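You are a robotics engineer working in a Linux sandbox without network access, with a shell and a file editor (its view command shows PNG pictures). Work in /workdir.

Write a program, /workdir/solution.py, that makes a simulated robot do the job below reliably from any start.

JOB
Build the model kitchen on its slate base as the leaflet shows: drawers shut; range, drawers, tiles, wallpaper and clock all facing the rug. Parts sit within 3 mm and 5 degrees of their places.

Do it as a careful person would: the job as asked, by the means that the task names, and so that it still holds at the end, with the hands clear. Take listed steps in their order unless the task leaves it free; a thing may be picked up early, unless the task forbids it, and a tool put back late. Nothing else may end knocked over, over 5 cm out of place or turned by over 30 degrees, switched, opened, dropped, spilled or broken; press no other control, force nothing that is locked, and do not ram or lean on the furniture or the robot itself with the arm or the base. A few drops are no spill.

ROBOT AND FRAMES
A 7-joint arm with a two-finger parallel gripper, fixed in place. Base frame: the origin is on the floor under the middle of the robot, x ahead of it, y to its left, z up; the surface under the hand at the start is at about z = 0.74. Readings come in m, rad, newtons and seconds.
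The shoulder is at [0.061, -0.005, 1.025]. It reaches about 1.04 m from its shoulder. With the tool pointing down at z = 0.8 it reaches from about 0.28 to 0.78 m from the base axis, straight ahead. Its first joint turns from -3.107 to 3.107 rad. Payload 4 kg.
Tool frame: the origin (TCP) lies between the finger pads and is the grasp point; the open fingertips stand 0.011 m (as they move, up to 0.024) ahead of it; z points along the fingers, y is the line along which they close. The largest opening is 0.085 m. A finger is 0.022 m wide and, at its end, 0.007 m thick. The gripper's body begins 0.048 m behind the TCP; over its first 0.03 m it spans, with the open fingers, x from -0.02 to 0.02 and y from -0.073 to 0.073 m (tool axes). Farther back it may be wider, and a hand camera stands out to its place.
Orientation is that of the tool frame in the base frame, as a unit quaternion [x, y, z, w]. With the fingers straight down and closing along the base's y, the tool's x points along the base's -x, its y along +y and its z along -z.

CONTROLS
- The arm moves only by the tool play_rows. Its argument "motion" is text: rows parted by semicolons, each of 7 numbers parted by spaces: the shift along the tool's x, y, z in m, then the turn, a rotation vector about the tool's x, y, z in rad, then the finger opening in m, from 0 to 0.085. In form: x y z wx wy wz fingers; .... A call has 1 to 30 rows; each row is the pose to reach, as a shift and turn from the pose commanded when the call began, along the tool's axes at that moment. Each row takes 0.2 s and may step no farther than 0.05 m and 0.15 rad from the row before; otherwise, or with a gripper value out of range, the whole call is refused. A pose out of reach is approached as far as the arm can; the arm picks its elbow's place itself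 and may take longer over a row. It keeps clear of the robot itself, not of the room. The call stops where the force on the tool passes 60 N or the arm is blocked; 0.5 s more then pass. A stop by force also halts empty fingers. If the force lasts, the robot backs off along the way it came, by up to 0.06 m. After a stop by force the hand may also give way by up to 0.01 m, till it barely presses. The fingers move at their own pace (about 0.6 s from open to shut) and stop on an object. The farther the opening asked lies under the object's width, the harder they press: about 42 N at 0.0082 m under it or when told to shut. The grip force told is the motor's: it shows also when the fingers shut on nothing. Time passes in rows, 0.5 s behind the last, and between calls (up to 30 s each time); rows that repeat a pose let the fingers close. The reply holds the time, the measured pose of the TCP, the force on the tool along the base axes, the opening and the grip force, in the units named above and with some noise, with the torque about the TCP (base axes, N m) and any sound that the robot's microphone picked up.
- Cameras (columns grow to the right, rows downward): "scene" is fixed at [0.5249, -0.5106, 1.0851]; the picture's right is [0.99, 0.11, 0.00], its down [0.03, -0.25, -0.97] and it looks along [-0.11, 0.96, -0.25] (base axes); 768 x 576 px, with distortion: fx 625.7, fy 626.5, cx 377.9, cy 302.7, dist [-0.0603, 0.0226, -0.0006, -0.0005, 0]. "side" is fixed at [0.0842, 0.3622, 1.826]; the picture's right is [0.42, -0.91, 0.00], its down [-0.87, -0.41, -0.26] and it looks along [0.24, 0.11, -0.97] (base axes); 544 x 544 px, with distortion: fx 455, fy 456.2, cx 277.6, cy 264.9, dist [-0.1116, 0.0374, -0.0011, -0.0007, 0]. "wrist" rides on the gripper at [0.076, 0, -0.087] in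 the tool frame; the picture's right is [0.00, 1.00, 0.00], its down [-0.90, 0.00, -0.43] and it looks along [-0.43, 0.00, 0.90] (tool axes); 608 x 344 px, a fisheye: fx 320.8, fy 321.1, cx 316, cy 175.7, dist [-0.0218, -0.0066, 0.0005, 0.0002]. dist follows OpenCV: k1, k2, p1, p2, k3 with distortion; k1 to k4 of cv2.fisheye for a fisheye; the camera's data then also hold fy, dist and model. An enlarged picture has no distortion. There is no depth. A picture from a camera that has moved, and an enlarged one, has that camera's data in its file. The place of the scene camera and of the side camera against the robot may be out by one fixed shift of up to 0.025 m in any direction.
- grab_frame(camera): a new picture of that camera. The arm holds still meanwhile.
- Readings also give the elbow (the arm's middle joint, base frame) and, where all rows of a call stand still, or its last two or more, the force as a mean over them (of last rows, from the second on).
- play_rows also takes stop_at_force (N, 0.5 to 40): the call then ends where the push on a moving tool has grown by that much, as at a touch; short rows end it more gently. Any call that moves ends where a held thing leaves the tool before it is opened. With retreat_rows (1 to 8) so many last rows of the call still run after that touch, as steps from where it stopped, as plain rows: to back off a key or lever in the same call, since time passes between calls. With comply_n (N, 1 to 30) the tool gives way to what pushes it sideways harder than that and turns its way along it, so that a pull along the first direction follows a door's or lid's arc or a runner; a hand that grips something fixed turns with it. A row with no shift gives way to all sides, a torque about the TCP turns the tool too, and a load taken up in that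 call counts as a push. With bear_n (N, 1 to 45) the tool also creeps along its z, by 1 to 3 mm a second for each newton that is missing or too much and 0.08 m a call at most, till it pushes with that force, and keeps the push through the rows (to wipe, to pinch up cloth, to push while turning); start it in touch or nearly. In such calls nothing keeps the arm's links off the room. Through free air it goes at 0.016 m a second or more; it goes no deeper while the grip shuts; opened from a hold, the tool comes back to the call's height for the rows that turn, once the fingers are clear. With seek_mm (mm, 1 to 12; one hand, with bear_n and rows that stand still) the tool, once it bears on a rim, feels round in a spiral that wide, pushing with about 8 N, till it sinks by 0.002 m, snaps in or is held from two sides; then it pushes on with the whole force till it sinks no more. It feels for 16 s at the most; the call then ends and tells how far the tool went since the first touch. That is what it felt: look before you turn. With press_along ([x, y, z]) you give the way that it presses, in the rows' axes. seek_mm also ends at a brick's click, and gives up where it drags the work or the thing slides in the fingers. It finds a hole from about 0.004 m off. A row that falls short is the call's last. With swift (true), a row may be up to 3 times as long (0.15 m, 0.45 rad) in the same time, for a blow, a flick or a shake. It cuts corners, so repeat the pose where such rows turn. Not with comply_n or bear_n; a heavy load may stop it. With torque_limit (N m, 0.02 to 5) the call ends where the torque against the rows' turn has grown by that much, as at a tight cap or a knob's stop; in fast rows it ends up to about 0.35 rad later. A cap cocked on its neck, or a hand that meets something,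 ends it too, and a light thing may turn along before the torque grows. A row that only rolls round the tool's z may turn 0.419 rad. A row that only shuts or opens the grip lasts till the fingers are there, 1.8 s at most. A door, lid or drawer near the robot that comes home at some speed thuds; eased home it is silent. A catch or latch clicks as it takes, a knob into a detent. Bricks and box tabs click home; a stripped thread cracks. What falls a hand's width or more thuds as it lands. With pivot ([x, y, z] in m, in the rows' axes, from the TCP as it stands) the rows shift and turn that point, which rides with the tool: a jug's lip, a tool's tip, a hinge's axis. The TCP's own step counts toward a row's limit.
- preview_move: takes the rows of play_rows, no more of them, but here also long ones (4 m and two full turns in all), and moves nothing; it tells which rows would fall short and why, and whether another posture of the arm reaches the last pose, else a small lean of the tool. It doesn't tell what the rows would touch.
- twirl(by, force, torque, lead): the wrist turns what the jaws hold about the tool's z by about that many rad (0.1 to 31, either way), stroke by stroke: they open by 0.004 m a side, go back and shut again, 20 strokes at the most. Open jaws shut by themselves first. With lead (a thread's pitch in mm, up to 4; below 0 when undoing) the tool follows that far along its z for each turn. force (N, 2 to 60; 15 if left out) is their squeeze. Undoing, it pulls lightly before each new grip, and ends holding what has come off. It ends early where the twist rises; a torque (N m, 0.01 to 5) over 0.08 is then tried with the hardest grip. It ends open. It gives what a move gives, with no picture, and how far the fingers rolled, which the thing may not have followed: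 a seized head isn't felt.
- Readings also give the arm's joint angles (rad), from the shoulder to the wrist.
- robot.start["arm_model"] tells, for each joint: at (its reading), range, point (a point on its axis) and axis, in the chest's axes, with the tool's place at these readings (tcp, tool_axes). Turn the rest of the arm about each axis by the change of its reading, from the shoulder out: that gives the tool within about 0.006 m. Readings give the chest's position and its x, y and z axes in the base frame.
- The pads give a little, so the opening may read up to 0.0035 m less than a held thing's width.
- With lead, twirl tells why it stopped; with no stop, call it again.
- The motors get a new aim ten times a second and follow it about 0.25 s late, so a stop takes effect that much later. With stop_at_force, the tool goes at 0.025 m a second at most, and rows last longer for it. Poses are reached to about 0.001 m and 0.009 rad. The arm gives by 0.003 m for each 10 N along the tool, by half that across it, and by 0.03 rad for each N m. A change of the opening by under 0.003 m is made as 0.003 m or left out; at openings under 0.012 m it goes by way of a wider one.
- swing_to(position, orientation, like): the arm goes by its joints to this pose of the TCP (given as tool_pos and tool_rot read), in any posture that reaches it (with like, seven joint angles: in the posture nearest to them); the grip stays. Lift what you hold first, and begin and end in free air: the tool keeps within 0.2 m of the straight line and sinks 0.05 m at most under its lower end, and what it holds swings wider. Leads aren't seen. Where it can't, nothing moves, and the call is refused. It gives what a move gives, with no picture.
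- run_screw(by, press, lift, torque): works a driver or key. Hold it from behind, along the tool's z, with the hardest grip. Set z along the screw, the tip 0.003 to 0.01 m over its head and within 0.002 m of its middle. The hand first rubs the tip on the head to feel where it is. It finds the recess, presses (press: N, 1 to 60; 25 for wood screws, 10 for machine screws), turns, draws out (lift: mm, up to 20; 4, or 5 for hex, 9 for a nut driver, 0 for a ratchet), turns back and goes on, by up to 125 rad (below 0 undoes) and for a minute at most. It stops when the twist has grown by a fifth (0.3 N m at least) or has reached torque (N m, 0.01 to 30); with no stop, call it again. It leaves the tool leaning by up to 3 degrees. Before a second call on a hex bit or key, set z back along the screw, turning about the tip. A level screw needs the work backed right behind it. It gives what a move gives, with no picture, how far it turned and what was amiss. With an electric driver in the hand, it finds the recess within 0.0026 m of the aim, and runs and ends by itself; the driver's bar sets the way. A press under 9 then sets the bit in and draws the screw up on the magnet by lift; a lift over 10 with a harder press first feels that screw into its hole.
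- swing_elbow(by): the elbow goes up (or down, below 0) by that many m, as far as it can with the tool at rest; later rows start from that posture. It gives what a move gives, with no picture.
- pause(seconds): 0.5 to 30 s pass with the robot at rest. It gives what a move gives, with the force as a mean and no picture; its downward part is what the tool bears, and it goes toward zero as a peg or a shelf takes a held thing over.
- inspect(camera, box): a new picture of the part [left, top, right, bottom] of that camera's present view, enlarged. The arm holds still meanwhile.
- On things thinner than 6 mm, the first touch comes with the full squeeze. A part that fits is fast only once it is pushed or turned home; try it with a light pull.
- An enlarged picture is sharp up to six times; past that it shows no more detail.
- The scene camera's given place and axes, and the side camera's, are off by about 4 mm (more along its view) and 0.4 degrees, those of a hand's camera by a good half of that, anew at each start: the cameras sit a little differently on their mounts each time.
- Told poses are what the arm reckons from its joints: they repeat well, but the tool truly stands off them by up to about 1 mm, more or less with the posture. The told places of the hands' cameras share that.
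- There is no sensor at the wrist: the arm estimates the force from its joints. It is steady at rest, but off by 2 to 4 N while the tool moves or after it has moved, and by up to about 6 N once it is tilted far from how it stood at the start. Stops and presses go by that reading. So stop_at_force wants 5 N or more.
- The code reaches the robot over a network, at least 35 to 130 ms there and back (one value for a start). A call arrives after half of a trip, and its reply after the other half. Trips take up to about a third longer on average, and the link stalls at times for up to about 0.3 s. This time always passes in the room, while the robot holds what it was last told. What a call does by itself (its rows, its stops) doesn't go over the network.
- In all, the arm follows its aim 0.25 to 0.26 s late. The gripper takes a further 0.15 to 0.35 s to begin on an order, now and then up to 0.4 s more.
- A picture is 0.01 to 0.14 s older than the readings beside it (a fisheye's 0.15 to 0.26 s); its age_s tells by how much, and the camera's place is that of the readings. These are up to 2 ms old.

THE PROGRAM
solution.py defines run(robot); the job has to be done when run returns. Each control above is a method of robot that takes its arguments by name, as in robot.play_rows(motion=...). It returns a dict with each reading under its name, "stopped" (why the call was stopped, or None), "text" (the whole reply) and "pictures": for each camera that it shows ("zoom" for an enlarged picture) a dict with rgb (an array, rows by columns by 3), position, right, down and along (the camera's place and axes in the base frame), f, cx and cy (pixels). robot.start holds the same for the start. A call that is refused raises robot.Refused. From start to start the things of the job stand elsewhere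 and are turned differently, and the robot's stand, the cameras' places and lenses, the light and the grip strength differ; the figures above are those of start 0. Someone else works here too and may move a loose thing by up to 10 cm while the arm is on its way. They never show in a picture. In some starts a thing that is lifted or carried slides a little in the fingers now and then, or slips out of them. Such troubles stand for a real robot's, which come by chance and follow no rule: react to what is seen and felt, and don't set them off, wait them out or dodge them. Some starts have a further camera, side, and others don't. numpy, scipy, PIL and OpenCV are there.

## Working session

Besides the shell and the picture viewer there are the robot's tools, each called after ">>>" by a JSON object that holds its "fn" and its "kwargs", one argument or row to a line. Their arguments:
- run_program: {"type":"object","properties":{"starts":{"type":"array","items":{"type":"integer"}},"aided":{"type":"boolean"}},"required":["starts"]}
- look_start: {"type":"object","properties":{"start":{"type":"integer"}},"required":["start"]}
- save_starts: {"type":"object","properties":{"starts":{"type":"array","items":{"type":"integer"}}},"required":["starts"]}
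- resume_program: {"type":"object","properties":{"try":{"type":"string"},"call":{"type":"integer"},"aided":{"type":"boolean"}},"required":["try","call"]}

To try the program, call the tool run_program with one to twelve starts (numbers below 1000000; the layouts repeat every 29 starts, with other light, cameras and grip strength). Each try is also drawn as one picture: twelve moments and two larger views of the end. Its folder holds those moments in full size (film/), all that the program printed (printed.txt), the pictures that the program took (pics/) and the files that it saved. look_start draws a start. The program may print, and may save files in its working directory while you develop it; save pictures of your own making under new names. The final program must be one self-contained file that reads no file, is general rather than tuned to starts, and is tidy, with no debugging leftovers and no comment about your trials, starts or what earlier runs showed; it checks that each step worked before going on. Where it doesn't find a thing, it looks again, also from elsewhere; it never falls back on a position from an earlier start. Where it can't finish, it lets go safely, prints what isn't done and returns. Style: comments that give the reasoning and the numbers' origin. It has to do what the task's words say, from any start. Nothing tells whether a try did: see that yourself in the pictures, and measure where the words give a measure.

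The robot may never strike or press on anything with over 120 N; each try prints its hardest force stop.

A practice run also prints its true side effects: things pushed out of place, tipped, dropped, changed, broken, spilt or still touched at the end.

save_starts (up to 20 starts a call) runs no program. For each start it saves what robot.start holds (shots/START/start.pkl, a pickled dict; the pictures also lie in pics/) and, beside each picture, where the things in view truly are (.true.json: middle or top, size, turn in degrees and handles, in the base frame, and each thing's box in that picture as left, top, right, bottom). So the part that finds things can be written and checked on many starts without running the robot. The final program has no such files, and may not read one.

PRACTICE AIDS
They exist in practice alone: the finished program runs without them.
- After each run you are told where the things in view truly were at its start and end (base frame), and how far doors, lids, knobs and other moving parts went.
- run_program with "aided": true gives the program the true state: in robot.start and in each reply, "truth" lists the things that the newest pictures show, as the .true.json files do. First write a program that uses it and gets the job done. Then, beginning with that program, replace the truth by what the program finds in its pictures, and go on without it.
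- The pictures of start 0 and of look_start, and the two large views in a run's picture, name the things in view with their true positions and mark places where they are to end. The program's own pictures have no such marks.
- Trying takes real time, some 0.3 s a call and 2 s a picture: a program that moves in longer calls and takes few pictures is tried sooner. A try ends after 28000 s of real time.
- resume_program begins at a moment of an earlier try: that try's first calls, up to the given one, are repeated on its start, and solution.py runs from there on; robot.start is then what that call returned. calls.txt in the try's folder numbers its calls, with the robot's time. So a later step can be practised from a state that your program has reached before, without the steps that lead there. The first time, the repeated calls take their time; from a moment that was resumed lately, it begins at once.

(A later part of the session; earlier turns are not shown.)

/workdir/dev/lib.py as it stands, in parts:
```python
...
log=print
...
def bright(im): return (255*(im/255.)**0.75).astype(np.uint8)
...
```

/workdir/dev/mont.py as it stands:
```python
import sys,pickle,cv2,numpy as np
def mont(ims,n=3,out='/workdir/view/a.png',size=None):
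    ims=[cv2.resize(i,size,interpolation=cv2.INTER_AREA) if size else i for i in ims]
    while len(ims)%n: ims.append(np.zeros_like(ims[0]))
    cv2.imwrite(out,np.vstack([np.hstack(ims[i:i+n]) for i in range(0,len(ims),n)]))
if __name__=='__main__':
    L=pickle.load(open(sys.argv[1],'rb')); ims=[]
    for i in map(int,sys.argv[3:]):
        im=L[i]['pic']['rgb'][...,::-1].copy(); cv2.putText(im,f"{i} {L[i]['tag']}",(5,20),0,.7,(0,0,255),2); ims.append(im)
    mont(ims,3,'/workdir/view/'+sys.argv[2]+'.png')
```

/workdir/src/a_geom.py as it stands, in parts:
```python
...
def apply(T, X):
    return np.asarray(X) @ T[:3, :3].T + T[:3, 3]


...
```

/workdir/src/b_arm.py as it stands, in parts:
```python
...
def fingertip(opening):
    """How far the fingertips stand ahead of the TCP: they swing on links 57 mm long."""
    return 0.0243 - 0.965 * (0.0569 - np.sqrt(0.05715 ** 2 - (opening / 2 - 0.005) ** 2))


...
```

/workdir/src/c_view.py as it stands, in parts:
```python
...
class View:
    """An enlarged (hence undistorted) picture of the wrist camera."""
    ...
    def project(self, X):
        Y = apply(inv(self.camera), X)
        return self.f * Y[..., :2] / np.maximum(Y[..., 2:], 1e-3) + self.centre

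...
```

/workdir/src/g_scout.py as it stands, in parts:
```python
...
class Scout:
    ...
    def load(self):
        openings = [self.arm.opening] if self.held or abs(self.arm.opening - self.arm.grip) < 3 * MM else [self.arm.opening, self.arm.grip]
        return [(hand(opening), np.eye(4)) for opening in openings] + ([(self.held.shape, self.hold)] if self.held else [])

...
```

```bash
cd /workdir; cat src/e_world.py src/f_find.py
```

```text
# ---------------------------------------------------------------- what stands where, and ways through it

class Trouble(Exception):
    """A step did not go as planned."""


class Thing:
    def __init__(self, kind, T):
        self.kind, self.shape, self.T = kind, kind.shape, T
        self.place = None  # its number in PLACES once it is built in

    @property
    def centre(self):
        return apply(self.T, self.shape.middle)

    @property
    def body(self):
        return self.shape, self.T


SIGHT = CAMERA[:3, :3] @ unit(np.array([0, -0.16, 1]))  # the middle of what the fingers leave free
GAZES = np.array([(0, 0, 0, side, -lean, roll) for lean in np.arange(-0.45, 1.1, 0.1) for side in np.arange(-3, 4) * 0.2
                  for roll in np.arange(-6, 7) * 0.47])
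GAZE_AXES = np.array([from_polar(gaze)[:3, :3] for gaze in GAZES])
CRUISE_MARGIN, LOW_MARGIN = 12 * MM, 8 * MM
SWEEP = np.array([0.5, 1, 1, 0.2, 0.2, 0.13])  # how far a unit of each polar number moves the hand's corners


def lowest(bodies):
    return min(apply(T, shape.corners)[:, 2].min() for shape, T in bodies)


def unwound(T):
    """Polar numbers whose roll counts on as the wrist's last joint does."""
    c, q = polar(T), joints(T)
    return c if q is None else np.r_[c[:5], q[6] + wrap(c[5] - q[6])]


class World:
    def __init__(self):
        self.things = []
        self.fences = {}  # planes (inward normal, a point) beyond which the room is unknown
        self.table = None  # lines (outward normal, offset) within which there is table for sure
        self.random = np.random.default_rng(0)

    def add(self, kind, T):
        self.things.append(Thing(kind, T))
        return self.things[-1]

    def all(self, kind):
        return [thing for thing in self.things if thing.kind is kind]

    def bodies(self, *but):
        return [thing.body for thing in self.things if thing not in but]

    def clearance(self, bodies, limit, but=()):
        """The least gap between these bodies and the other things, or `limit` if all are wider."""
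        others = self.bodies(*but)
        centres = np.array([apply(T, shape.middle) for shape, T in others]).reshape(-1, 3)
        radii = np.array([shape.radius for shape, _ in others])
        for shape, T in bodies:
            corners = apply(T, shape.corners)
            limit = min(limit, *(((corners - point) @ normal).min() for normal, point in self.fences.values()), np.inf)
            away = np.linalg.norm(centres - centres.clip(corners.min(0), corners.max(0)), axis=1) - radii
            for k in np.flatnonzero(away < max(limit, 0)):
                limit = gap(shape, T, *others[k], limit)
        return limit

    def route(self, start, goal, load, floor, but=()):
        """Legs of tool poses that take the load (shapes with their poses in the tool frame) to the goal.

        Legs are straight in polar numbers, so they curve round the robot. Trees of legs grow from
        both ends, first upwards, until a free leg joins them.
        """
        def at(T):
            return [(shape, T @ G) for shape, G in load]

        ends = np.array([unwound(start), unwound(goal)])
        tight = np.array([self.clearance(at(T), CRUISE_MARGIN, but) for T in (start, goal)]) - MM
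        low = np.array([lowest(at(T)) for T in (start, goal)]) - 2 * MM

        def leg(a, b):
            count = int(np.linalg.norm((b - a) * SWEEP) / 0.012) + 1
            return a + (b - a) * (np.arange(1, count + 1) / count)[:, None]

        def free(a, b):
            for c in self.random.permutation(leg(a, b)):
                # Where an end is tight or low, the way may be so too, but only close to that end.
                T, gone = from_polar(c), np.linalg.norm((c - ends) * SWEEP, axis=1)
                margin = min(CRUISE_MARGIN, *(tight + 0.1 * gone))
                if joints(T) is None and gone[0] > 0.03 or lowest(at(T)) < min(floor, *(low + 0.3 * gone)):
                    return False
                if self.clearance(at(T), margin, but) < margin:
                    return False
            return True

        trees = [[ends[0]]], [[ends[1]]]
        way = list(ends) if free(*ends) else None
        for k in range(600 * (way is None)):
            mine, theirs = trees[k % 2], trees[1 - k % 2]
            path = mine[0] if k < 12 else mine[self.random.integers(len(mine))]
            step = np.array([0, 0, 0.04 * (1 + k // 2), 0, 0, 0])
            if k >= 12:
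                easy = np.r_[path[-1][0], 0.5, 1.05, 0, 0, path[-1][5]]
                step = self.random.random(6) * (easy - path[-1]) + self.random.normal(0, 0.08 * self.random.random(), 6) / SWEEP
            path = path + [path[-1] + step]
            if free(*path[-2:]):
                mine.append(path)
                near = sorted(theirs, key=lambda other: np.linalg.norm((other[-1] - path[-1]) * SWEEP))[:6]
                other = next((other for other in near if free(path[-1], other[-1])), None)
                if other is not None:
                    way = (path + other[::-1])[::1 - 2 * (k % 2)]
                    break
        if way is None:
            raise Trouble("no free way")
        legs = []
        while len(way) > 1:
            k = next(k for k in range(len(way) - 1, 0, -1) if k == 1 or free(way[0], way[k]))
            legs.append([from_polar(c) for c in leg(way[0], way[k])[::-2][::-1]])
            way = way[k:]
        return legs

    def inland(self, X):
        """How far the points are from where the table may end."""
        return -(X[..., :2] @ self.table[:, :2].T + self.table[:, 2]).max(-1)

    def harm(self, X, radius):
        """A measure of the harm done if a thing of that radius falls at these points: on other things, or off the table."""
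        harm = 1 + 30 * np.clip(1 - (self.inland(X) - radius) / 0.08, 0, 2) ** 2
        for shape, T in self.bodies():
            corners = apply(T, shape.corners)
            sides = ConvexHull(corners[:, :2]).equations
            away = (X[..., :2] @ sides[:, :2].T + sides[:, 2]).max(-1) - radius
            height = min(corners[:, 2].max() - TABLE, 0.15)
            harm += (3 + 60 * height) * np.clip(1 - away / (0.01 + 0.4 * height), 0, 1)
        return harm

    def low_route(self, start, goal, load, floor, wanted):
        """Tool poses that keep the last shape of the load low, and over bare table where that can be done.

        Many ways round two corners are graded from above; the best is then raised wherever it is not free.
        """
        def at(T):
            return [(shape, T @ G) for shape, G in load]

        shape, hold = load[-1]
        a, b = (apply(T @ hold, shape.middle) for T in (start, goal))
        ends, (first, last) = np.array([unwound(start), unwound(goal)]), np.linspace(a, b, 4)[1:3]
        bends = self.random.normal(size=(400, 2, 3)) * [1, 1, 0] * np.linspace(0, 0.12, 400)[:, None, None] + [first, last]
        corners = np.concatenate([np.tile(a, (400, 1, 1)), bends, np.tile(b, (400, 1, 1))], 1)
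        lengths = np.linalg.norm(np.diff(corners[..., :2], axis=1), axis=2) + 1e-6
        harm = self.harm(np.linspace(corners[:, :-1], corners[:, 1:], 15), min(shape.radius, 0.04)).mean(0)
        tight = np.array([self.clearance(at(T), wanted) for T in (start, goal)]) - MM
        for k in np.argsort(np.sum(harm * lengths, 1))[:12]:
            gone = np.r_[0, np.cumsum(lengths[k])]
            shares = np.linspace(0, 1, int(np.hypot(gone[-1], np.linalg.norm((ends[1] - ends[0])[3:] * SWEEP[3:])) / 0.012) + 3)
            way = []
            for s in shares:
                X = np.array([np.interp(s * gone[-1], gone, corners[k, :, j]) for j in range(3)])
                T = from_polar(ends[0] + s * (ends[1] - ends[0]))
                T = moved(T, X - apply(T @ hold, shape.middle))
                T = moved(T, EZ * (floor - lowest(at(T))))
                margin = min(wanted, *(tight + 0.1 * gone[-1] * np.array([s, 1 - s])))
                while T[2, 3] < 1.3 and self.clearance(at(T), margin) < margin:
                    T = moved(T, EZ * 5 * MM)
                way.append(T)
            # Each step is made at the height of its higher end, and rising begins ahead of time.
            z = np.array([T[2, 3] for T in way])
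            z[[0, -1]] = start[2, 3], goal[2, 3]
            z = (z - 0.025 * np.maximum(np.abs(np.subtract.outer(*[np.arange(len(z))] * 2)) - 1, 0)).max(1)
            way = [moved(T, EZ * (height - T[2, 3])) for T, height in zip(way, z)]
            if all(joints(T) is not None for T in way[1:]):
                return way + [goal]
        return None

    def viewpoint(self, points, far, towards, start, floor, but=()):
        """A free tool pose that shows the points from about `far` away, in about the direction `towards`."""
        X = points.mean(0)
        axes = turn(EZ * polar(pose(X))[0]) @ GAZE_AXES
        cost = np.arccos(np.clip(axes @ SIGHT @ -unit(towards), -1, 1))
        cost += 0.08 * np.abs(GAZES[:, 5] - polar(start)[5]) + 0.15 * np.hypot(GAZES[:, 3], GAZES[:, 4])
        stretches = 1.12 ** np.arange(8)
        cost = cost[:, None] + np.log(stretches)
        best, least = None, np.inf
        for k, j in zip(*np.unravel_index(np.argsort(cost, axis=None), cost.shape)):
            if cost[k, j] > min(least, 2.5):
                break
            eye = X - axes[k] @ SIGHT * far * stretches[j]
            T = pose(eye - axes[k] @ CAMERA[:3, 3], axes[k])
            bodies = [(hand(WIDE_OPEN), T)]
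            if T[2, 3] < floor or joints(T) is None or lowest(bodies) < floor:
                continue
            if self.clearance(bodies, 2 * CRUISE_MARGIN) > 1.5 * CRUISE_MARGIN:
                hidden = np.zeros(len(points), bool)
                for shape, U in self.bodies(*but):
                    hidden |= shape.hides(apply(inv(U), points), apply(inv(U), eye))
                if cost[k, j] + 2 * hidden.mean() < least:
                    best, least = T, cost[k, j] + 2 * hidden.mean()
        if best is None:
            raise Trouble("no place to look from")
        return best


# ---------------------------------------------------------------- telling things in pictures

def best_views(shape, T, views, others, count):
    X = apply(T, shape.p[::1 + len(shape.p) // 40])
    worth = np.array([view.shows(X, others).mean() ** 2 * view.f / np.linalg.norm(view.eye - X.mean(0)) for view in views])
    return [views[k] for k in np.argsort(-worth)[:count] if worth[k] > 0.1 * worth.max()]


def level_slack(T, shift, yaw):
    """Slack (see refine) of a thing that stays on a level surface, on whichever side it rests."""
    up = np.abs(T[2, :3])
    return np.r_[shift * np.sqrt(np.maximum(1 - up ** 2, 0)), yaw * up]


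def overlaps(shape, T, others):
    """Whether its outline on the table runs into another thing's; the base may lie under it, and then has to."""
    corners = apply(T, shape.corners)
    outline, raised = cv2.convexHull(corners[:, :2].astype(np.float32)), corners[:, 2].min() > TABLE + 0.8 * BASE_HEIGHT
    for other, U in others:
        theirs = cv2.convexHull(apply(U, other.corners[other.corners @ U[2, :3] + U[2, 3] < TABLE + 0.04])[:, :2].astype(np.float32))
        if (theirs is not None and cv2.intersectConvexConvex(outline * 1000, theirs * 1000)[0] > 60) != (raised and other is BASE.shape):
            return True
    return False


def off_hue(kind, tones, table_tones):
    """How far tones are from this kind's hue, which is counted from the table's. Full sun washes hues out."""
    hue, seen, glare = kind.colour[1:], (tones - table_tones)[..., 1:], np.clip((tones[..., 0] - 4.9) / 0.4, 0, 1)
    depth = np.clip(seen @ hue / (hue @ hue + 1e-6), 0.75 - 0.55 * glare, 1.3)
    return np.maximum(np.linalg.norm(seen - depth[..., None] * hue, axis=-1) - 0.07 - 0.1 * glare, 0)


def off_colour(kind, T, views, table_tones, others):
    """How much the colour within the outline speaks against this kind; brightness counts against the table round it."""
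    shape, random, offs = kind.shape, np.random.default_rng(0), []
    inside = apply(T, shape.middle + 0.75 * np.sqrt(random.random((60, 1))) * (random.choice(shape.p, 60) - shape.middle))
    outside = lathe([(shape.radius + 0.012, TABLE)], *apply(T, shape.middle)[:2])
    for view in views:
        spots = inside[view.shows(inside, others)], outside[view.shows(outside, [*others, (shape, T)])]
        if all(map(len, spots)):
            tones, table = (np.median(view.sample(view.tones, view.project(X))[:, 0], 0) for X in spots)
            offs.append(0.6 * off_hue(kind, tones, table_tones) + 0.08 * np.clip(abs(tones[0] - table[0] - kind.colour[0]) - 0.35, 0, 1))
    return np.median(offs) if offs else 0.1


def sightings(kind, chart, table_tones, others, count, rest=None, facing=None):
    """Likely poses of that kind of thing on the chart, each with a grade from 0 to about 0.9."""
    shape, rest = kind.shape, kind.upright if rest is None else rest
    spins = kind.turns != ROUND or abs(rest[2, 2]) < 0.9
    width, depth, _ = np.ptp(apply(rest, shape.corners), axis=0)
    # From above a thing is easily taken the wrong way round, a nearly square one also sideways.
    ways = np.arange(0, 2 * np.pi, np.pi / 2 if abs(width - depth) < 0.15 * width else np.pi) if spins and kind.turns != 2 else [0]
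    blur = min(width, depth, 0.04) / 4 / chart.cell
    handicap = 0.6 * off_hue(kind, cv2.GaussianBlur(np.where(chart.seen[..., None], chart.tones, table_tones), (0, 0), blur), table_tones)
    found = []
    for score, place in chart.candidates(shape, rest, 2 * np.pi / max(kind.turns, 1) * spins, handicap):
        poses = [place @ spin(EZ * way) @ rest for way in ways]
        poses = [T for T in poses if chart.covers(apply(T, shape.corners), 0.03) and not overlaps(shape, T, others)]
        poses = [T for T in poses if facing is None or unit(facing - T[:3, 3]) @ T[:3, 1] < -0.2]
        views = best_views(shape, poses[0], chart.views, others, 3 if shape.radius < 0.1 else 6) if poses else []
        if not views:
            continue
        if shape.radius > 0.15:  # its long edges say little about where it stands along them
            shifts = [np.outer(spaced(0.09, 0.003), T[:3, 0]) for T in poses]
            poses = [moved(T, s[search(shape, [T], s, views, 0.003, others).argmax()]) for T, s in zip(poses, shifts)]
        T, share, _ = max((refine(shape, T, views, (4, 3, 2, 1.5, 1.2), level_slack(T, 5 * MM, 0.15 * spins), others) for T in poses),
                          key=lambda fit: fit.evidence)
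        found.append(((score + share) / 2 - off_colour(kind, T, views, table_tones, others), T))
        if len(found) == count:
            break
    return sorted(found, key=lambda sighting: -sighting[0])
```

```bash
cd /workdir; cat src/g_scout.py; cat dev/lib.py dev/r.sh dev/l.sh dev/v.py dev/my.py
```

```text
# ---------------------------------------------------------------- moving about and taking stock

TALLEST = 1.015  # the leaflet's top is at 1.004
OVER_PARTS = TABLE + 0.09  # no loose part is higher than 77 mm
OVER_SMALL_PARTS = TABLE + 0.043  # the plant and the clock are 35 mm high
SURE, LIKELY, POSSIBLE = 0.66, 0.5, 0.33  # grades: parts get 0.55 to 0.9, bare table and shadows under 0.45


def around(X, half, count=3):
    """A level square of points."""
    steps = np.linspace(-half, half, count)
    return X + np.array([(x, y, 0) for x in steps for y in steps])


class Scout:
    """Moves the hand through the free room, and finds out with its camera what stands where."""

    def __init__(self, robot):
        self.robot, self.arm, self.world = robot, Arm(robot), World()
        self.floor = TALLEST  # the hand stays above this between tasks
        self.held, self.hold = None, None  # the thing in the fingers and its pose in the tool frame
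        self.base, self.table_tones = None, None

    def load(self):
        openings = [self.arm.opening] if self.held or abs(self.arm.opening - self.arm.grip) < 3 * MM else [self.arm.opening, self.arm.grip]
        return [(hand(opening), np.eye(4)) for opening in openings] + ([(self.held.shape, self.hold)] if self.held else [])

    def move(self, poses, **options):
        if not self.arm.follow(poses, **options):
            log("STOP", self.arm.reply["joint angles"], joints(poses[-1]), polar(poses[-1]), apart(poses[-1], self.arm.tool))  # DEV
            raise Trouble(f"the arm stopped ({self.arm.stop})")

    def go(self, goal, floor=OVER_SMALL_PARTS, margin=LOW_MARGIN):
        """Takes the hand to that pose through free room; what it holds stays as low as `floor` where it can."""
        if np.abs(self.arm.reply["joint angles"][2]) > 1 or min(self.arm.reply["joint angles"][k] for k in (1, 3, 5)) < 0:
            log("UNFOLD", self.arm.reply["joint angles"])  # DEV
            self.unfold(polar(self.arm.aim)[0])
        way = self.held and self.world.low_route(self.arm.aim, goal, self.load(), floor, margin)
        log("  low way", way and (len(way), round(max(T[2, 3] for T in way) - goal[2, 3], 3))) if self.held else None  # DEV
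        way = way or sum(self.world.route(self.arm.aim, goal, self.load(), self.floor), [])
        for stretch in np.array_split(way, 1 + len(way) // 9):
            self.move(stretch)
            # The arm lets its elbow drift sideways, which would cost reach.
            if abs(self.arm.reply["joint angles"][2]) > 0.35:
                before = self.arm.reply["joint angles"][2]  # DEV
                self.arm.note(self.robot.swing_elbow(by=0.2))
                log("  elbow", before, self.arm.reply["joint angles"]) if abs(before) > 0.7 or abs(self.arm.reply["joint angles"][2]) > 0.3 else None  # DEV

    def look(self, points, far, towards=EZ, half=1.0, but=()):
        self.go(self.world.viewpoint(points, far, towards, self.arm.aim, self.floor, but))
        return self.arm.picture(points.mean(0), half)

    def looks(self, wishes):
        """Takes those of the looks that the arm can get to."""
        views = []
        for wish in wishes:
            try:
                views.append(self.look(*wish))
            except Trouble as trouble:
                log("look skipped:", trouble)  # DEV
                continue
        return views

    def unfold(self, bearing):
        """Lifts the hand and brings the arm into the posture that joints() plans with."""
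        self.arm.follow([moved(self.arm.aim, EZ * max(1.1 - self.arm.aim[2, 3], 0))])
        T = from_polar([bearing, 0.48, 1.1, 0, -0.3, 0])
        self.arm.note(self.robot.swing_to(position=T[:3, 3].tolist(), like=joints(T).tolist(),
                                          orientation=Rotation.from_matrix(T[:3, :3]).as_quat().tolist()))
        self.arm.aim = T

    def find_base(self):
        """Looks for the base where the fixed camera is aimed, then ever farther to both sides."""
        scene = self.robot.start["pictures"]["scene"]
        bearing = polar(pose(scene["position"] + scene["along"] * (TABLE - scene["position"][2]) / scene["along"][2]))[0]
        self.world.things.append(Thing(Kind("scene camera", Shape([box(-80, 80, -80, 80, -350, 80)], step=20)), pose(scene["position"])))
        self.unfold(bearing)
        for offset in (0, 1.1, -1.1):
            middle = np.clip(bearing + offset, -2.4, 2.4)
            spots = [from_polar([middle + aside, 0.53, TABLE, 0, 0, 0]) for aside in (-0.45, 0, 0.45)]
            views = self.looks((around(T[:3, 3], 0.1), 0.4, EZ + 0.3 * T[:3, 0]) for T in spots)
            chart = Chart(views, flat(*SHOULDER, middle) @ flat(0.15, -0.6, 0), (0.7, 1.2), cell=2.5 * MM)
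            for _, place in chart.candidates(BASE.shape, BASE.upright, 2 * np.pi, 0)[:2]:
                # The camera's mount is not known yet, so one view is fitted on its own, in all six ways.
                poses = [place @ spin(EZ * way) @ BASE.upright for way in (0, np.pi)]
                view = best_views(BASE.shape, poses[0], views, (), 1)
                T, share, _ = max((refine(BASE.shape, T, view, (6, 5, 4, 3, 2, 1.5, 1.5), (0.01,) * 3 + (0.02, 0.02, 0.05)) for T in poses),
                                  key=lambda fit: fit.share)
                if share > 0.5:
                    return flat(*T[:2, 3], TABLE + BASE_HEIGHT, yaw_of(T)), views
        raise Trouble("the base was not found")

    def calibrate(self, B, views, gazes):
        """Adds views of the base from all sides, and works out from them where the camera truly sits on the hand."""
        for far, lean, side, roll in gazes:
            R = from_polar([polar(B)[0], 0, 0, side, -lean, roll])[:3, :3]
            T = pose(B[:3, 3] - R @ (CAMERA[:3, 3] + far * SIGHT), R)
            T = moved(T, EZ * max(self.floor + 0.015 - T[2, 3], 0))
            if joints(T) is not None and self.world.clearance([(hand(WIDE_OPEN), T)], 0.02) > CRUISE_MARGIN:
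                self.go(T)
                views.append(self.arm.picture(B[:3, 3], 0.16))
        self.arm.mount[:], B, agreed = calibrate(BASE.shape, B, views)
        log("calibrated", agreed, self.arm.mount[:3, 3] / MM, turn_of(self.arm.mount) / DEG, B[:3, 3] / MM, yaw_of(B) / DEG)  # DEV
        if agreed < 4:
            raise Trouble("the views of the base do not agree")
        return B

    def fence(self, name, inward, offset):
        self.world.fences[name] = self.base.T[:3, :3] @ inward, apply(self.base.T, -np.multiply(inward, offset))

    def take_stock(self):
        """Finds the tall things from high up, looks behind them, and then finds the loose parts."""
        B, views = self.find_base()
        self.base = self.world.add(BASE, self.calibrate(B, views, [(0.35, 0, 0, roll) for roll in (1.3, 2.6, -1.3, -2.6)]))
        B = pose((*self.base.T[:2, 3], TABLE), self.base.T[:3, :3])
        # The kit lies within half a metre of the base; the room beyond that is never looked at.
        self.fence("left", EX, 0.59)
        self.fence("right", -EX, 0.59)
        self.fence("back", -EY, 0.3)
        area = B @ flat(-0.6, -0.21, 0), (1.14, 0.62)
        row = (-0.45, -0.27, -0.09, 0.09, 0.27, 0.43)
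        spots = [(x, -0.04, 0) for x in row] + [(x, 0.2, 0) for x in row[::-1]] + [(x, 0.22, 0.1) for x in (-0.3, -0.05, 0.25)]
        views += self.looks((around(apply(B, spot), 0.08), 0.36, EZ - 8 * spot[2] * B[:3, 1]) for spot in spots)
        chart = Chart(views, *area, self.world.bodies(), 2 * MM)
        self.table_tones = np.median(chart.tones[chart.seen], 0)
        for kind in (FULL_RACK, LEAFLET):
            found = sightings(kind, chart, self.table_tones, self.world.bodies(), 6, facing=SHOULDER)
            log(kind.name, [(round(g, 2), apply(inv(B), T[:3, 3])[:2] / MM) for g, T in found])  # DEV
            if not found or found[0][0] < POSSIBLE:
                raise Trouble(f"the {kind.name} was not found")
            if kind is FULL_RACK:
                for part, T in {RACK: np.eye(4), **IN_RACK}.items():
                    self.world.add(part, found[0][1] @ T)
            else:  # its foot stands on the table, so the room's wall is no nearer than that
                self.fence("back", -EY, apply(inv(B) @ self.world.add(kind, found[0][1]).T, kind.shape.corners)[:, 1].max())
        self.floor = OVER_PARTS
        # Only views from another distance tell a shift of the camera from a tilt.
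        self.base.T = self.calibrate(self.base.T, views, [(0.19, 0, 0, roll) for roll in (0, 1.4, 2.8, -1.4, -2.8)])
        views += self.look_behind(views, apply(B, [(x, y, 0.01) for x in np.arange(-0.48, 0.43, 0.02) for y in np.arange(-0.16, 0.39, 0.02)]))
        self.arm.tag = "examine"  # DEV
        self.find(STOCK, Chart(views, *area, self.world.bodies()))
        for _ in range(2):
            if all(self.missing(kind) <= 0 for kind in STOCK if kind not in (NUT, HINGE)):
                break
            self.comb(STOCK, B @ flat(-0.52, -0.19, 0), (0.96, 0.58))
        # What things stand on is table, and a table is convex.
        feet = np.vstack([apply(T, shape.corners) for shape, T in self.world.bodies()])
        self.world.table = ConvexHull(feet[feet[:, 2] < TABLE + 0.01, :2]).equations

    def look_behind(self, views, points):
        """Further views of those points that fewer than two views show."""
        bodies, more = self.world.bodies(), []
        points = np.array([X for X in points if not overlaps(VASE.shape, pose(X), bodies)])
        shown = sum(view.shows(points, bodies, 20) & (np.linalg.norm(points - view.eye, axis=1) < 0.55) for view in views)
        for _ in range(6):
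            missed = points[shown < 2]
            near = np.linalg.norm(missed[:, None] - missed, axis=2) < 0.09
            if not len(missed) or near.sum(1).max() < 6:
                break
            patch = missed[near[near.sum(1).argmax()]]
            aside = unit(self.world.random.normal(size=3))
            for view in self.looks([(patch, 0.28, EZ + 0.3 * aside)]):
                more.append(view)
                shown = shown + view.shows(points, bodies, 20)
            shown = shown + 0.5 * (np.linalg.norm(points - patch.mean(0), axis=1) < 0.09)  # gives up on what stays hidden
        return more

    def comb(self, kinds, corner, size, fallen=False):
        """Searches an area with fresh views from close by, each from a side of its own."""
        xs, ys = (np.linspace(0, s, 2 * int(np.ceil(s / 0.17)) + 1)[1::2] for s in size)
        spots = [apply(corner, (x, y, 0.01)) for k, y in enumerate(ys) for x in xs[::1 - 2 * (k % 2)]]
        spots = [X for X in spots if not overlaps(VASE.shape, pose(X), [thing.body for thing in self.world.all(LEAFLET)])]
        spots *= 3 if len(spots) == 1 else 1
        sides = [turn(EZ * a) @ EX for a in self.world.random.uniform(0, 7) + 2.2 * np.arange(len(spots))]
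        views = self.looks((around(X, 0.07), 0.26, EZ + 0.3 * side) for X, side in zip(spots, sides))
        self.find(kinds, Chart(views, corner @ flat(-0.03, -0.03, 0), np.add(size, 0.06), self.world.bodies(), 1.2 * MM), fallen)

    def recover_from(self, kind, X, fallen):
        """Finds a part again that was last known to be at X: round there, farther off, then all over the table."""
        B, wanted = pose((*self.base.T[:2, 3], TABLE), self.base.T[:3, :3]), self.missing(kind) - 1
        areas = [(pose((X[0] - half, X[1] - half, TABLE)), (2 * half, 2 * half)) for half in (0.08, 0.16)[1 - fallen:]]
        for corner, size in areas + [(B @ flat(-0.52, -0.19, 0), (0.96, 0.58))]:
            self.comb([kind], corner, size, fallen)
            if self.missing(kind) <= wanted:
                return

    def candidates(self, kind, chart, count, fallen):
        """Graded poses of that kind of thing; what has fallen may lie on any side, and on the base too."""
        bodies = self.world.bodies()
        rests = [moved(rest, EZ * z) for z in (0, BASE_HEIGHT) for rest in kind.rests] if fallen else [kind.upright]
        return sorted((find for rest in rests for find in sightings(kind, chart, self.table_tones, bodies, count, rest)), key=lambda find: -find[0])

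    def missing(self, kind):
        return STOCK[kind] - len(self.world.all(kind))

    def find(self, kinds, chart, fallen=False):
        """Adds what is missing of these kinds to the world, after a closer look where there is doubt."""
        for kind in kinds:
            if self.missing(kind) <= 0:
                continue
            for grade, T in self.candidates(kind, chart, 2 if fallen else self.missing(kind) + 4, fallen)[:self.missing(kind) + 4]:
                if self.missing(kind) <= 0 or grade < POSSIBLE or overlaps(kind.shape, T, self.world.bodies()):
                    continue
                seen, first = kind, grade  # DEV
                seen = kind
                if kind in (NUT, HINGE):
                    if grade < 0.45:
                        continue
                elif grade < SURE or kind is LID or fallen:
                    grade, seen, T = self.examine(kind, T, fallen)
                log(f"{kind.name} {first:.2f} -> {seen.name} {grade:.2f}", apply(inv(self.base.T), T[:3, 3])[:2] / MM)  # DEV
                if grade > LIKELY or seen in (NUT, HINGE) and grade > 0.4:
                    self.world.add(seen, T)

    def examine(self, kind, T, fallen):
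        """Looks at a doubtful find from close by; returns the grade, kind and pose that suit it best."""
        X, radius, bodies = apply(T, kind.shape.middle), kind.shape.radius, self.world.bodies()
        across = np.cross(EZ, unit(X - SHOULDER))
        views = self.looks((around(X, radius / 2), 0.2 + radius, EZ + side * across, radius + 0.04) for side in (-0.3, 0.3))
        chart = Chart(views, pose(X - radius - 0.025), (2 * radius + 0.05,) * 2, bodies, MM)
        rivals = [rival for rival in STOCK if self.missing(rival) > 0 and 0.6 < rival.shape.radius / radius < 1.6]
        found = [(grade, rival, U) for rival in rivals for grade, U in self.candidates(rival, chart, 2, fallen)]
        log("  rivals", [(r.name, round(g, 2), U[2, :] * [1, 1, 1, 1000]) for g, r, U in sorted(found, key=lambda find: -find[0])[:3]])  # DEV
        grade, kind, T = max(found, key=lambda find: find[0], default=(0, kind, T))
        # Lying on another side it may have much the same outline; the finer edges within it decide.
        poses = [U for g, rival, U in found if rival is kind and g > grade - 0.15 and fallen]
        fits = [refine(kind.shape, U, views, (2, 1.2, 0.8, 0.6), level_slack(U, 2 * MM, 0.05), bodies) for U in poses]
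        log("  sides", [(f.T[2, :3], round(f.share, 2), round(f.evidence / MM)) for f in fits]) if fits else None  # DEV
        return grade, kind, max(fits, key=lambda fit: fit.evidence).T if fits else T
import sys,pickle,glob,time,json,os,traceback
SAVED=[]; NOTE=[]; KNOWN={'time_s','tool_pos','tool_rot','wrist_force','ft_torque','opening','grasp_force','joint angles','elbow','chest position','chest axes','text','pictures','stopped','arm_model','truth','mean force',"joints allow a turn about the tool's z of"}
log=print
for _f in sorted(glob.glob('/workdir/src/[a-z]_*.py')): exec(compile(open(_f).read(),_f,'exec'))
sys.path.insert(0,'/workdir/dev')
from mont import mont
np.set_printoptions(precision=2,suppress=True,linewidth=180)
def loadrun(d,M=None):
    L=pickle.load(open(d+'/log.pkl','rb')); M=np.eye(4) if M is None else M; V=[]
    for l in L['pics']: v=View(l['pic'],M,l['opening']); v.tag=l['tag']; V.append(v)
    return L,V
def untone(t):
    m,a,b=t[...,0],t[...,1]/1.5,t[...,2]; g=m-(a-b)/3
    return np.clip(np.exp(np.stack([g-b,g,g+a],-1))-12,0,255).astype(np.uint8)
def bright(im): return (255*(im/255.)**0.75).astype(np.uint8)
def draw(v,items,crop=True,size=608,m=20,dot=14):
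    lo=np.zeros(2); hi=v.size*1.
    if crop:
        us=np.vstack([v.project(apply(T,s.corners)) for s,T in items]); lo=np.maximum(us.min(0)-m,0); hi=np.minimum(us.max(0)+m,v.size)
    k=size/max(max(hi-lo),10)
    im=bright(cv2.warpAffine(v.rgb[...,::-1],np.array([[k,0,-k*lo[0]],[0,k,-k*lo[1]]]),(size,size),flags=cv2.INTER_CUBIC)).copy()
    for n,(s,T) in enumerate(items):
        i=v.outline(s,T,items[:n]+items[n+1:])
        for u in (v.project(apply(T,s.p[i]))-lo)*k: cv2.circle(im,(int(u[0]*16),int(u[1]*16)),dot,(0,0,255),-1,cv2.LINE_AA,4)
    return im
def truth(s):
    th={}
    for f in glob.glob(f'/workdir/shots/{s%29}/pics/*.true.json'):
        for t in json.load(open(f))['things']: th[(t['name'],*t['centre'])]=t
    return list(th.values())
#!/bin/bash
# short report of runs NNN
for d in /workdir/runs/$1_*; do echo "--- $(basename $d): $(grep -c BUILT $d/log.txt) built; $(grep COMPARE $d/log.txt | cut -d' ' -f2-)"; grep -E "TROUBLE|DROPPED|SLID|UNFOLD|Error|Trouble:|stage|missing \['" $d/log.txt | sed -n '/TROUBLE\|UNFOLD\|SLID\|stage\|missing\|Error\|Trouble:/,$p' | sed 's/np.float64//g; s/array//g' | cut -c1-${2:-200}; done
#!/bin/bash
sed 's/np.float64//g; s/array//g' /workdir/runs/$1/log.txt | grep -v "REPLY out of reach\|  elbow\|  sides\|  rivals" | cut -c1-${2:-170}
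# usage: v.py rundir idx...   montage of saved views with their fits; no idx: list
exec(open('/workdir/dev/lib.py').read())
K={k.name:k for k in list(globals().values()) if isinstance(k,Kind)}
d='runs/'+sys.argv[1]; L=pickle.load(open(d+'/log.pkl','rb')); P=L['pics']
if len(sys.argv)==2:
    print(' '.join(f"{i}:{l['tag'][:5]}"+(','+l['fits'][-1][0][:4] if 'fits' in l else '') for i,l in enumerate(P))); sys.exit()
ims=[]; plain='p' in sys.argv[2:]; idx=[int(a) for a in sys.argv[2:] if a!='p']
for i in idx:
    l=P[i]; v=View(l['pic'],L['M'],l['opening']); items={} if plain else {n:(K[n].shape,T) for n,T in l.get('fits',[])}
    im=draw(v,list(items.values()),crop=False,size=500 if len(idx)>4 else 700,dot=12); cv2.putText(im,f"{i} {l['tag']}",(5,20),0,.6,(0,0,255),2); ims.append(im)
mont(ims,3 if len(idx)>4 else 2)
import cv2,sys,glob
sys.path.insert(0,'/workdir/dev')
from mont import mont
n=sys.argv[2:]; s=500 if len(n)>4 else 700
mont([cv2.resize(cv2.imread(f'/workdir/runs/{sys.argv[1]}/my_{k}.png'),(s,s),interpolation=cv2.INTER_AREA) for k in n],3 if len(n)>4 else 2)
```

```bash
cd /workdir; dev/l.sh 037_start3 | sed -n '/=== 16/,$p' | cut -c1-150 | head -40; python dev/v.py 037_start3 p 66 69 70 71
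```

```text
[1602] === 16 plant
[1625]   fit#66 plant 0.88 132 [0.07 0.01 0.  ] -0.0 
[1625]   fit#66 vase 0.69 215 [-0.13  0.29 -0.  ] -0.0 
[1625]   fit#66 clock 0.76 303 [-0.36 -0.02 -0.  ] -2.0 
[1625] plan plant 0.28 [ 0.    0.   29.37] [ 0.  0. -1.] 0.039 0.031
[1633]   fit#67 plant 0.95 61 [-0.06 -0.11 -0.  ] 0.0 
[1633]   fit#67 plant 0.95 61 [-0.06 -0.11 -0.  ] 0.0 
[1635]   fit#68 plant 0.91 66 [ 0.16  0.01 -0.  ] 0.0 
[1635]   fit#68 plant 0.92 128 [ 0.08  0.   -0.  ] -0.0 
[1638]   fit#69 plant 0.91 68 [ 0.19 -0.16 -0.  ] -0.0 
[1638]   fit#69 plant 0.89 195 [ 0.06 -0.06 -0.  ] -0.0 
[1642]   gripped 18.9 19.0 32.5 [ 2.58  1.73 -2.26]
[1642]   fit#70 plant 0.85 60 [-0.14  0.31 -0.  ] -0.0 
[1643]   low way (43, (0.0))
[1656]   held#71 0.29
[1656] SLID 0.50 [-0.97  0.01  4.6 ] [ 0.01 -7.77 -0.01]
[1657]   fit#72 mantel 0.84 669 [-0.31  0.21 -0.  ] -0.0 
[1659]   held#73 0.42
[1659] Traceback (most recent call last):
  File "solution.py", line 11, in run
    b.build(n); checkpoint(b,str(n))
    ~~~~~~~^^^
  File "/workdir/src/l_job.py", line 20, in build
    (self.slide_in if place.kind is DRAWER else self.seat)(place, plan)
    ~~~~~~~~~~~~~~~~~~~~~~~~~~~~~~~~~~~~~~~~~~~~~~~~~~~~~~^^^^^^^^^^^^^
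  File "/workdir/src/j_build.py", line 137, in seat
    self.approach(place, seat, np.outer(place.sink + np.([0.025, 0.01, 0.004]), EZ))
    ~~~~~~~~~~~~~^^^^^^^^^^^^^^^^^^^^^^^^^^^^^^^^^^^^^^^^^^^^^^^^^^^^^^^^^^^^^^^^^^^^^^^^
  File "/workdir/src/j_build.py", line 126, in approach
    self.check_hold()
    ~~~~~~~~~~~~~~~^^
  File "/workdir/src/i_hand.py", line 152, in check_hold
    raise Trouble(f"the {self.held.kind.name} does not show in the fingers")
<run_path>.Trouble: the plant does not show in the fingers
```

View /workdir/view/a.png

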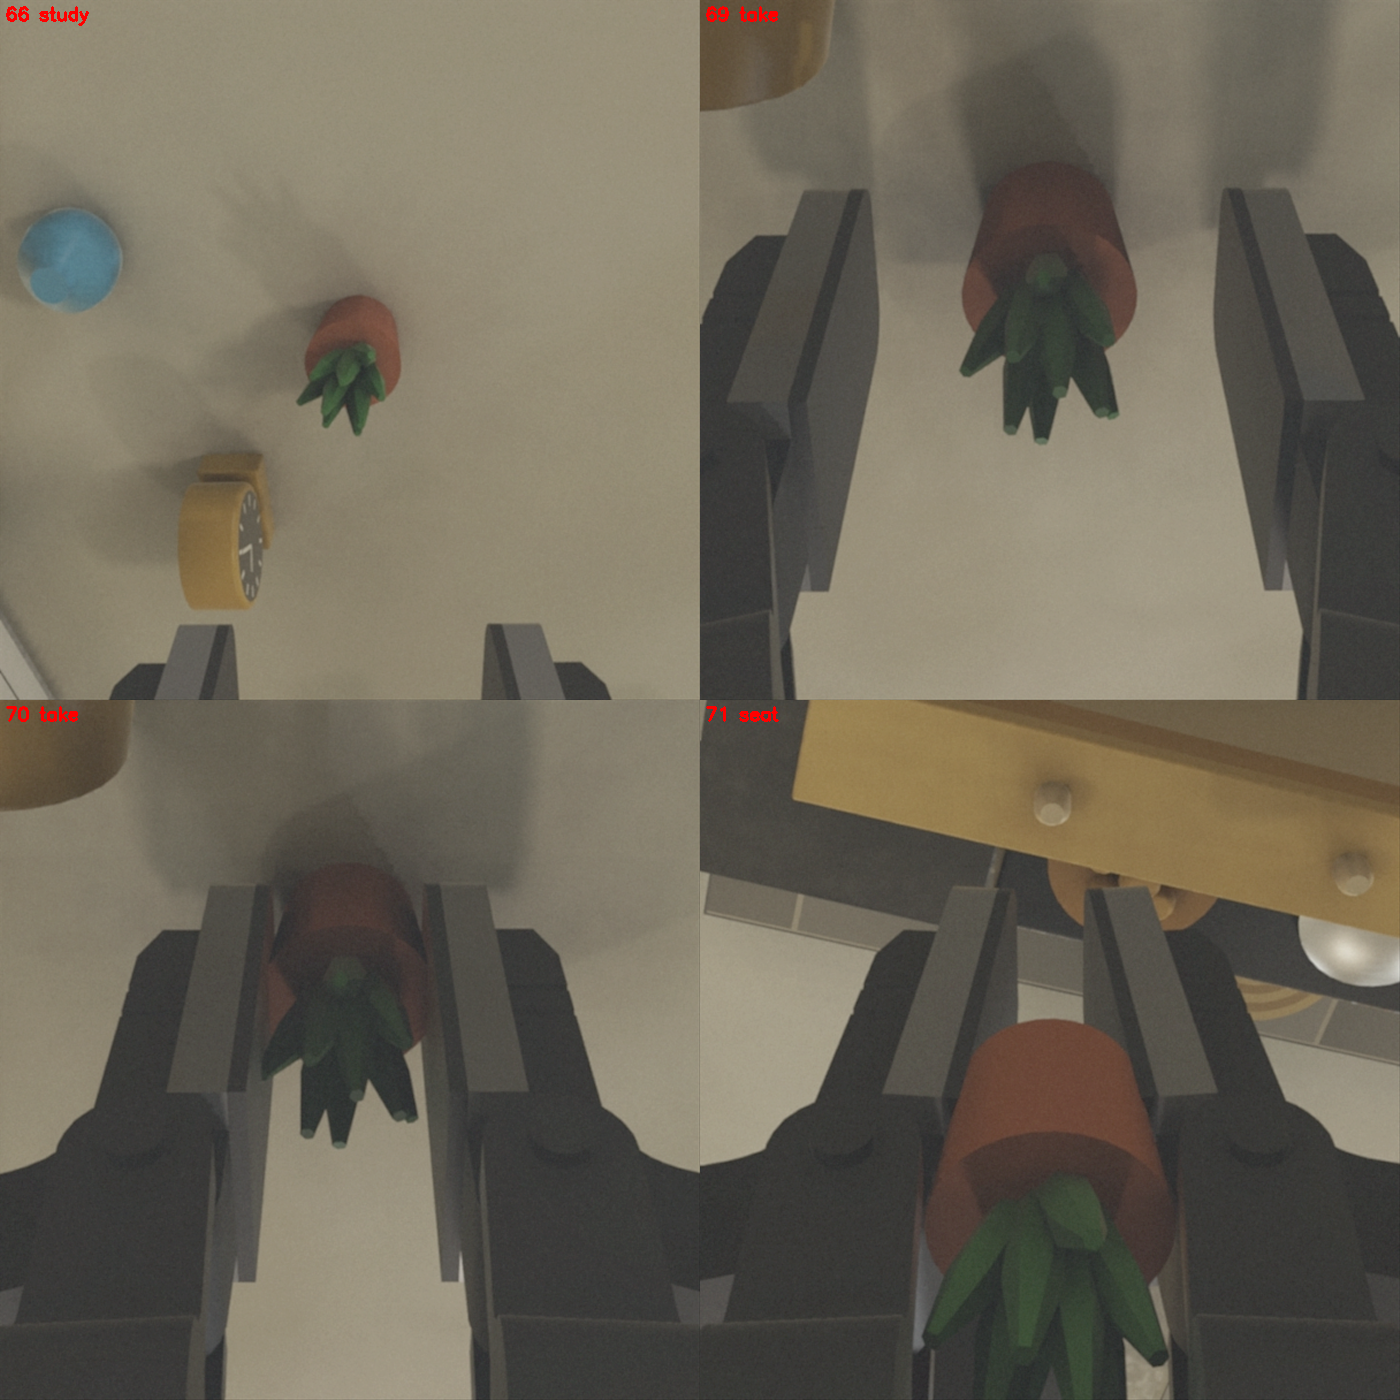

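```bash
cd /workdir; for r in 029 031; do dev/l.sh ${r}_start3 | sed -n '/=== 16/,$p' | grep -A1 "gripped" | cut -c1-90;  dev/l.sh ${r}_start3 | sed -n '/=== 16/,$p' | grep "held\|SLID" | cut -c1-60 | tr '\n' ' '; echo; done; dev/l.sh 030_start3 | sed -n '/=== 16/,$p' | grep -A3 "gripped" | cut -c1-90
```

```text
[1509]   gripped 18.9 19.0 32.5 [1.66 2.89 1.35]
[1509]   fit#34 plant 0.82 62 [-0.3   0.17  0.  ] -0.0
--
[1577]   gripped 18.3 18.8 28.9 [2.2  0.85 1.13]
[1577]   fit#48 vase 0.75 80 [-0.2  -0.31  0.  ] -0.0
--
[1645]   gripped 27.6 28.2 33.1 [ 0.79  1.93 -1.27]
[1645]   fit#62 clock 0.74 140 [ 0.05 -0.16 -0.  ] -0.3
--
[1714]   gripped 8.4 9.147293898948854 28.1 [ 0.25  2.85 -1.55]
[1717]   panel#75 0.89 196 [ 0.29 -1.86 -0.54] [14.9  -0.31 -0.04] 7.2
--
[1727]   gripped 8.1 7.0 36.4 [1.7  3.04 1.01]
[1728]   panel#76 0.41 150 [ 0.5  -0.06 -0.  ] [-0.33 -0.03 -0.01] 8.1
[1523]   held#35 0.85 [1527]   held#37 0.89 [1530]   held#39 0.88 [1592]   held#49 0.77 [1595]   held#51 0.77 [1598]   held#53 0.75 [1655]   held#63 0.85 [1659]   held#65 0.85 [1662]   held#67 0.87 
[1505]   gripped 18.3 19.0 25.2 [2.93 2.32 0.26]
[1505]   fit#35 plant 0.90 54 [-0.76  0.78 -0.  ] -0.0
--
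[1571]   gripped 18.9 18.8 27.4 [1.8  2.61 0.57]
[1571]   fit#49 vase 0.75 93 [-0.48 -0.78  0.  ] 0.0
--
[1639]   gripped 27.6 28.2 32.8 [1.63 5.21 0.91]
[1639]   fit#63 clock 0.75 141 [-0.92  0.37 -0.  ] 0.1
--
[1702]   gripped 8.4 9.147293898948854 28.3 [ 0.36  2.08 -1.27]
[1705]   panel#76 0.86 201 [ 1.48 -1.29 -0.54] [14.95 -0.73 -0.09] 7.2
--
[1714]   gripped 7.2 7.0 36.6 [ 1.87  2.3  -0.39]
[1715]   panel#77 0.69 246 [ 1.32  0.9  -1.55] [5.81 0.69 0.11] 7.2
[1519]   held#36 0.86 [1522]   held#38 0.88 [1526]   held#40 0.89 [1586]   held#50 0.60 [1589]   held#52 0.60 [1592]   held#54 0.58 [1592] SLID 0.84 [-0.57 -0.01 -0.31] [-0.01  1.41  0.  ] [1650]   held#64 0.87 [1653]   held#66 0.88 [1656]   held#68 0.86 
[1510]   gripped 18.9 19.0 32.1 [ 2.22  3.19 -0.28]
[1510]   fit#35 plant 0.83 62 [-0.2   0.23  0.  ] -0.0
[1511]   low way (43, (0.0))
[1524]   held#36 0.40
```

```bash
cd /workdir; cat > dev/t1.py <<'E'
exec(open('/workdir/dev/lib.py').read())
ims=[]
for r,i in (('037',70),('029',48),('029',34),('029',39),('037',71),('030',36)):
    L=pickle.load(open(f'runs/{r}_start3/log.pkl','rb')); l=L['pics'][i]; v=View(l['pic'],L['M'],l['opening'])
    v.blockers=[]
    o=l['opening']; tip=fingertip(o)
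    im=bright(cv2.resize(v.rgb[...,::-1],(1216,1216),interpolation=cv2.INTER_CUBIC)).copy()
    for s in (1,-1):
        P=np.array([(0.011,s*o/2,tip),(0.011,s*o/2,tip-0.0375),(0.011,s*(o/2+.007),tip-0.0375),(0.011,s*(o/2+.007),tip)])
        u=v.project(apply(v.tool,P))*2
        cv2.polylines(im,[(u*16).astype(np.int32)],True,(0,0,255),1,cv2.LINE_AA,4)
    im=cv2.resize(im[200:1000,200:1000],(500,500),interpolation=cv2.INTER_AREA); cv2.putText(im,f"{r} {i} {o/MM:.1f}",(5,20),0,.6,(0,0,255),2); ims.append(im)
mont(ims,3)
E
python dev/t1.py
```

```text
(no output)
```

View /workdir/view/a.png

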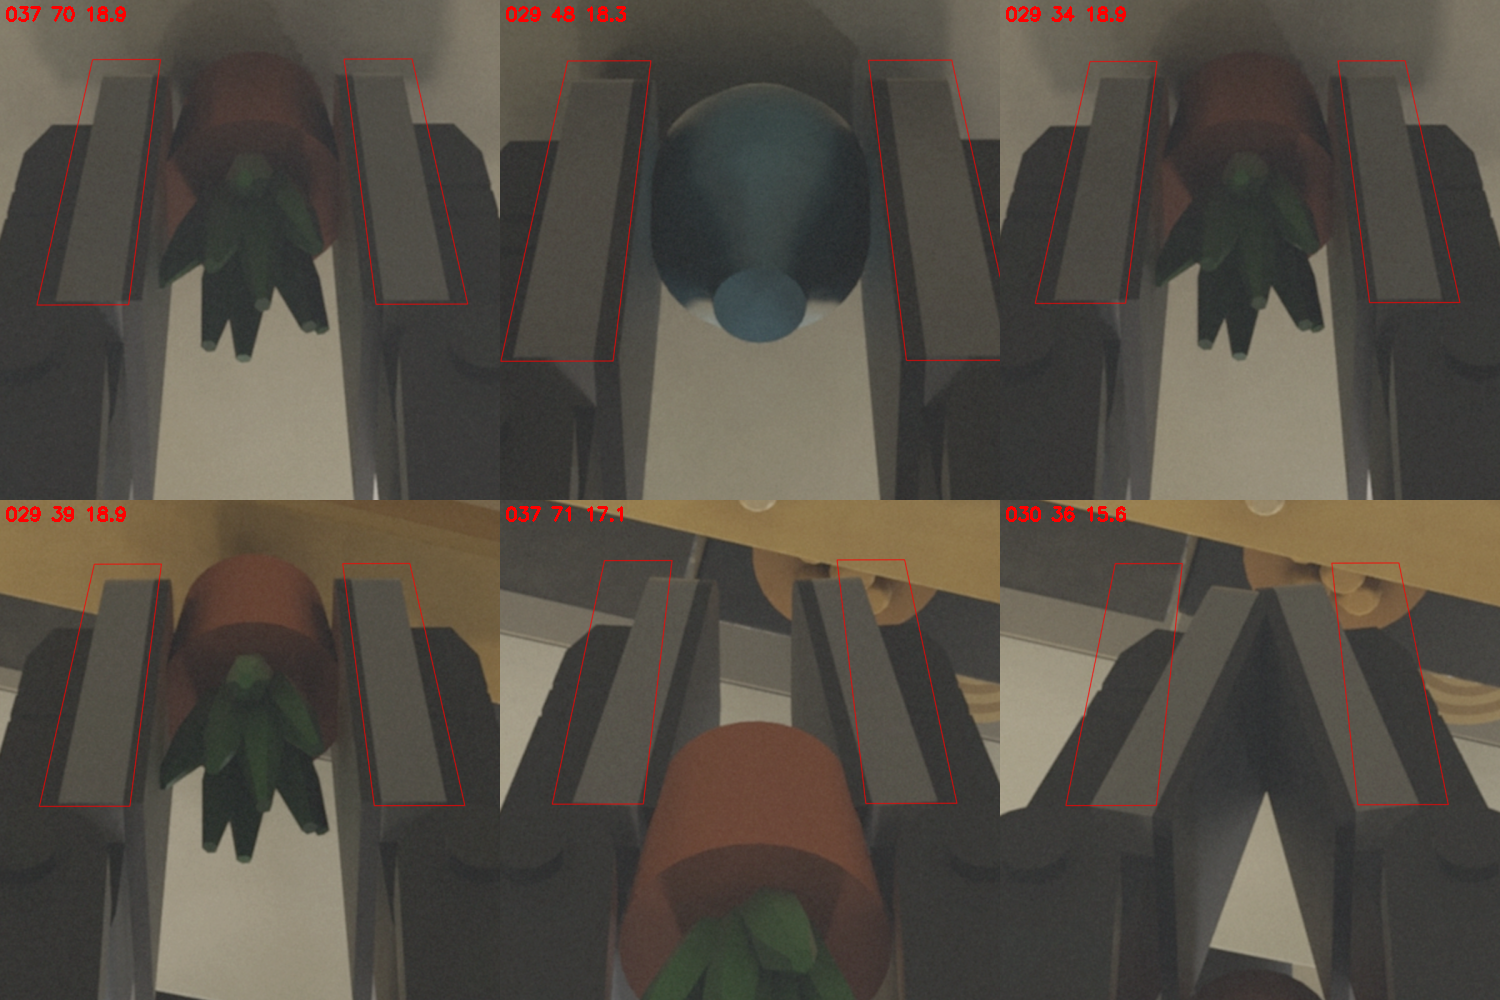

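```bash
cd /workdir; for d in runs/01[5-9]_* runs/02[0-3]_*; do [ -f $d/log.txt ] && echo "$(basename $d) built $(grep -c BUILT $d/log.txt) slid $(grep -c SLID $d/log.txt) drop $(grep -c DROPPED $d/log.txt): $(grep DROPPED $d/log.txt | cut -d' ' -f1,3 | tr '\n' ' ')"; done | grep -v "built 0 slid 0 drop 0"; ls runs/*/cp_stock.pkl; grep -H "CHECKPOINT stock" runs/02[0-3]*/log.txt
```

```text
021_start16 built 4 slid 0 drop 0: 
022_start1 built 14 slid 1 drop 3: [448] drawer [1051] worktop [1370] hotplate 
022_start2 built 2 slid 2 drop 0: 
022_start3 built 5 slid 1 drop 0: 
022_start4 built 1 slid 1 drop 0: 
022_start6 built 8 slid 1 drop 2: [302] carcass [804] drawer 
022_start8 built 10 slid 0 drop 0: 
023_start0 built 14 slid 0 drop 0: 
023_start2 built 11 slid 2 drop 1: [1197] scone 
023_start3 built 14 slid 0 drop 0: 
023_start6 built 7 slid 0 drop 1: [618] drawer 
runs/020_start12/cp_stock.pkl
runs/021_start16/cp_stock.pkl
runs/022_start1/cp_stock.pkl
runs/022_start2/cp_stock.pkl
runs/022_start3/cp_stock.pkl
runs/022_start4/cp_stock.pkl
runs/022_start6/cp_stock.pkl
runs/022_start8/cp_stock.pkl
runs/023_start0/cp_stock.pkl
runs/023_start2/cp_stock.pkl
runs/023_start3/cp_stock.pkl
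runs/023_start6/cp_stock.pkl
runs/020_start12/log.txt:[231] CHECKPOINT stock 139
runs/021_start16/log.txt:[250] CHECKPOINT stock 152
runs/022_start1/log.txt:[280] CHECKPOINT stock 167
runs/022_start2/log.txt:[241] CHECKPOINT stock 138
runs/022_start3/log.txt:[279] CHECKPOINT stock 161
runs/022_start4/log.txt:[231] CHECKPOINT stock 139
runs/022_start6/log.txt:[278] CHECKPOINT stock 170
runs/022_start8/log.txt:[239] CHECKPOINT stock 143
runs/023_start0/log.txt:[254] CHECKPOINT stock 161
runs/023_start2/log.txt:[292] CHECKPOINT stock 175
runs/023_start3/log.txt:[298] CHECKPOINT stock 180
runs/023_start6/log.txt:[289] CHECKPOINT stock 184
```

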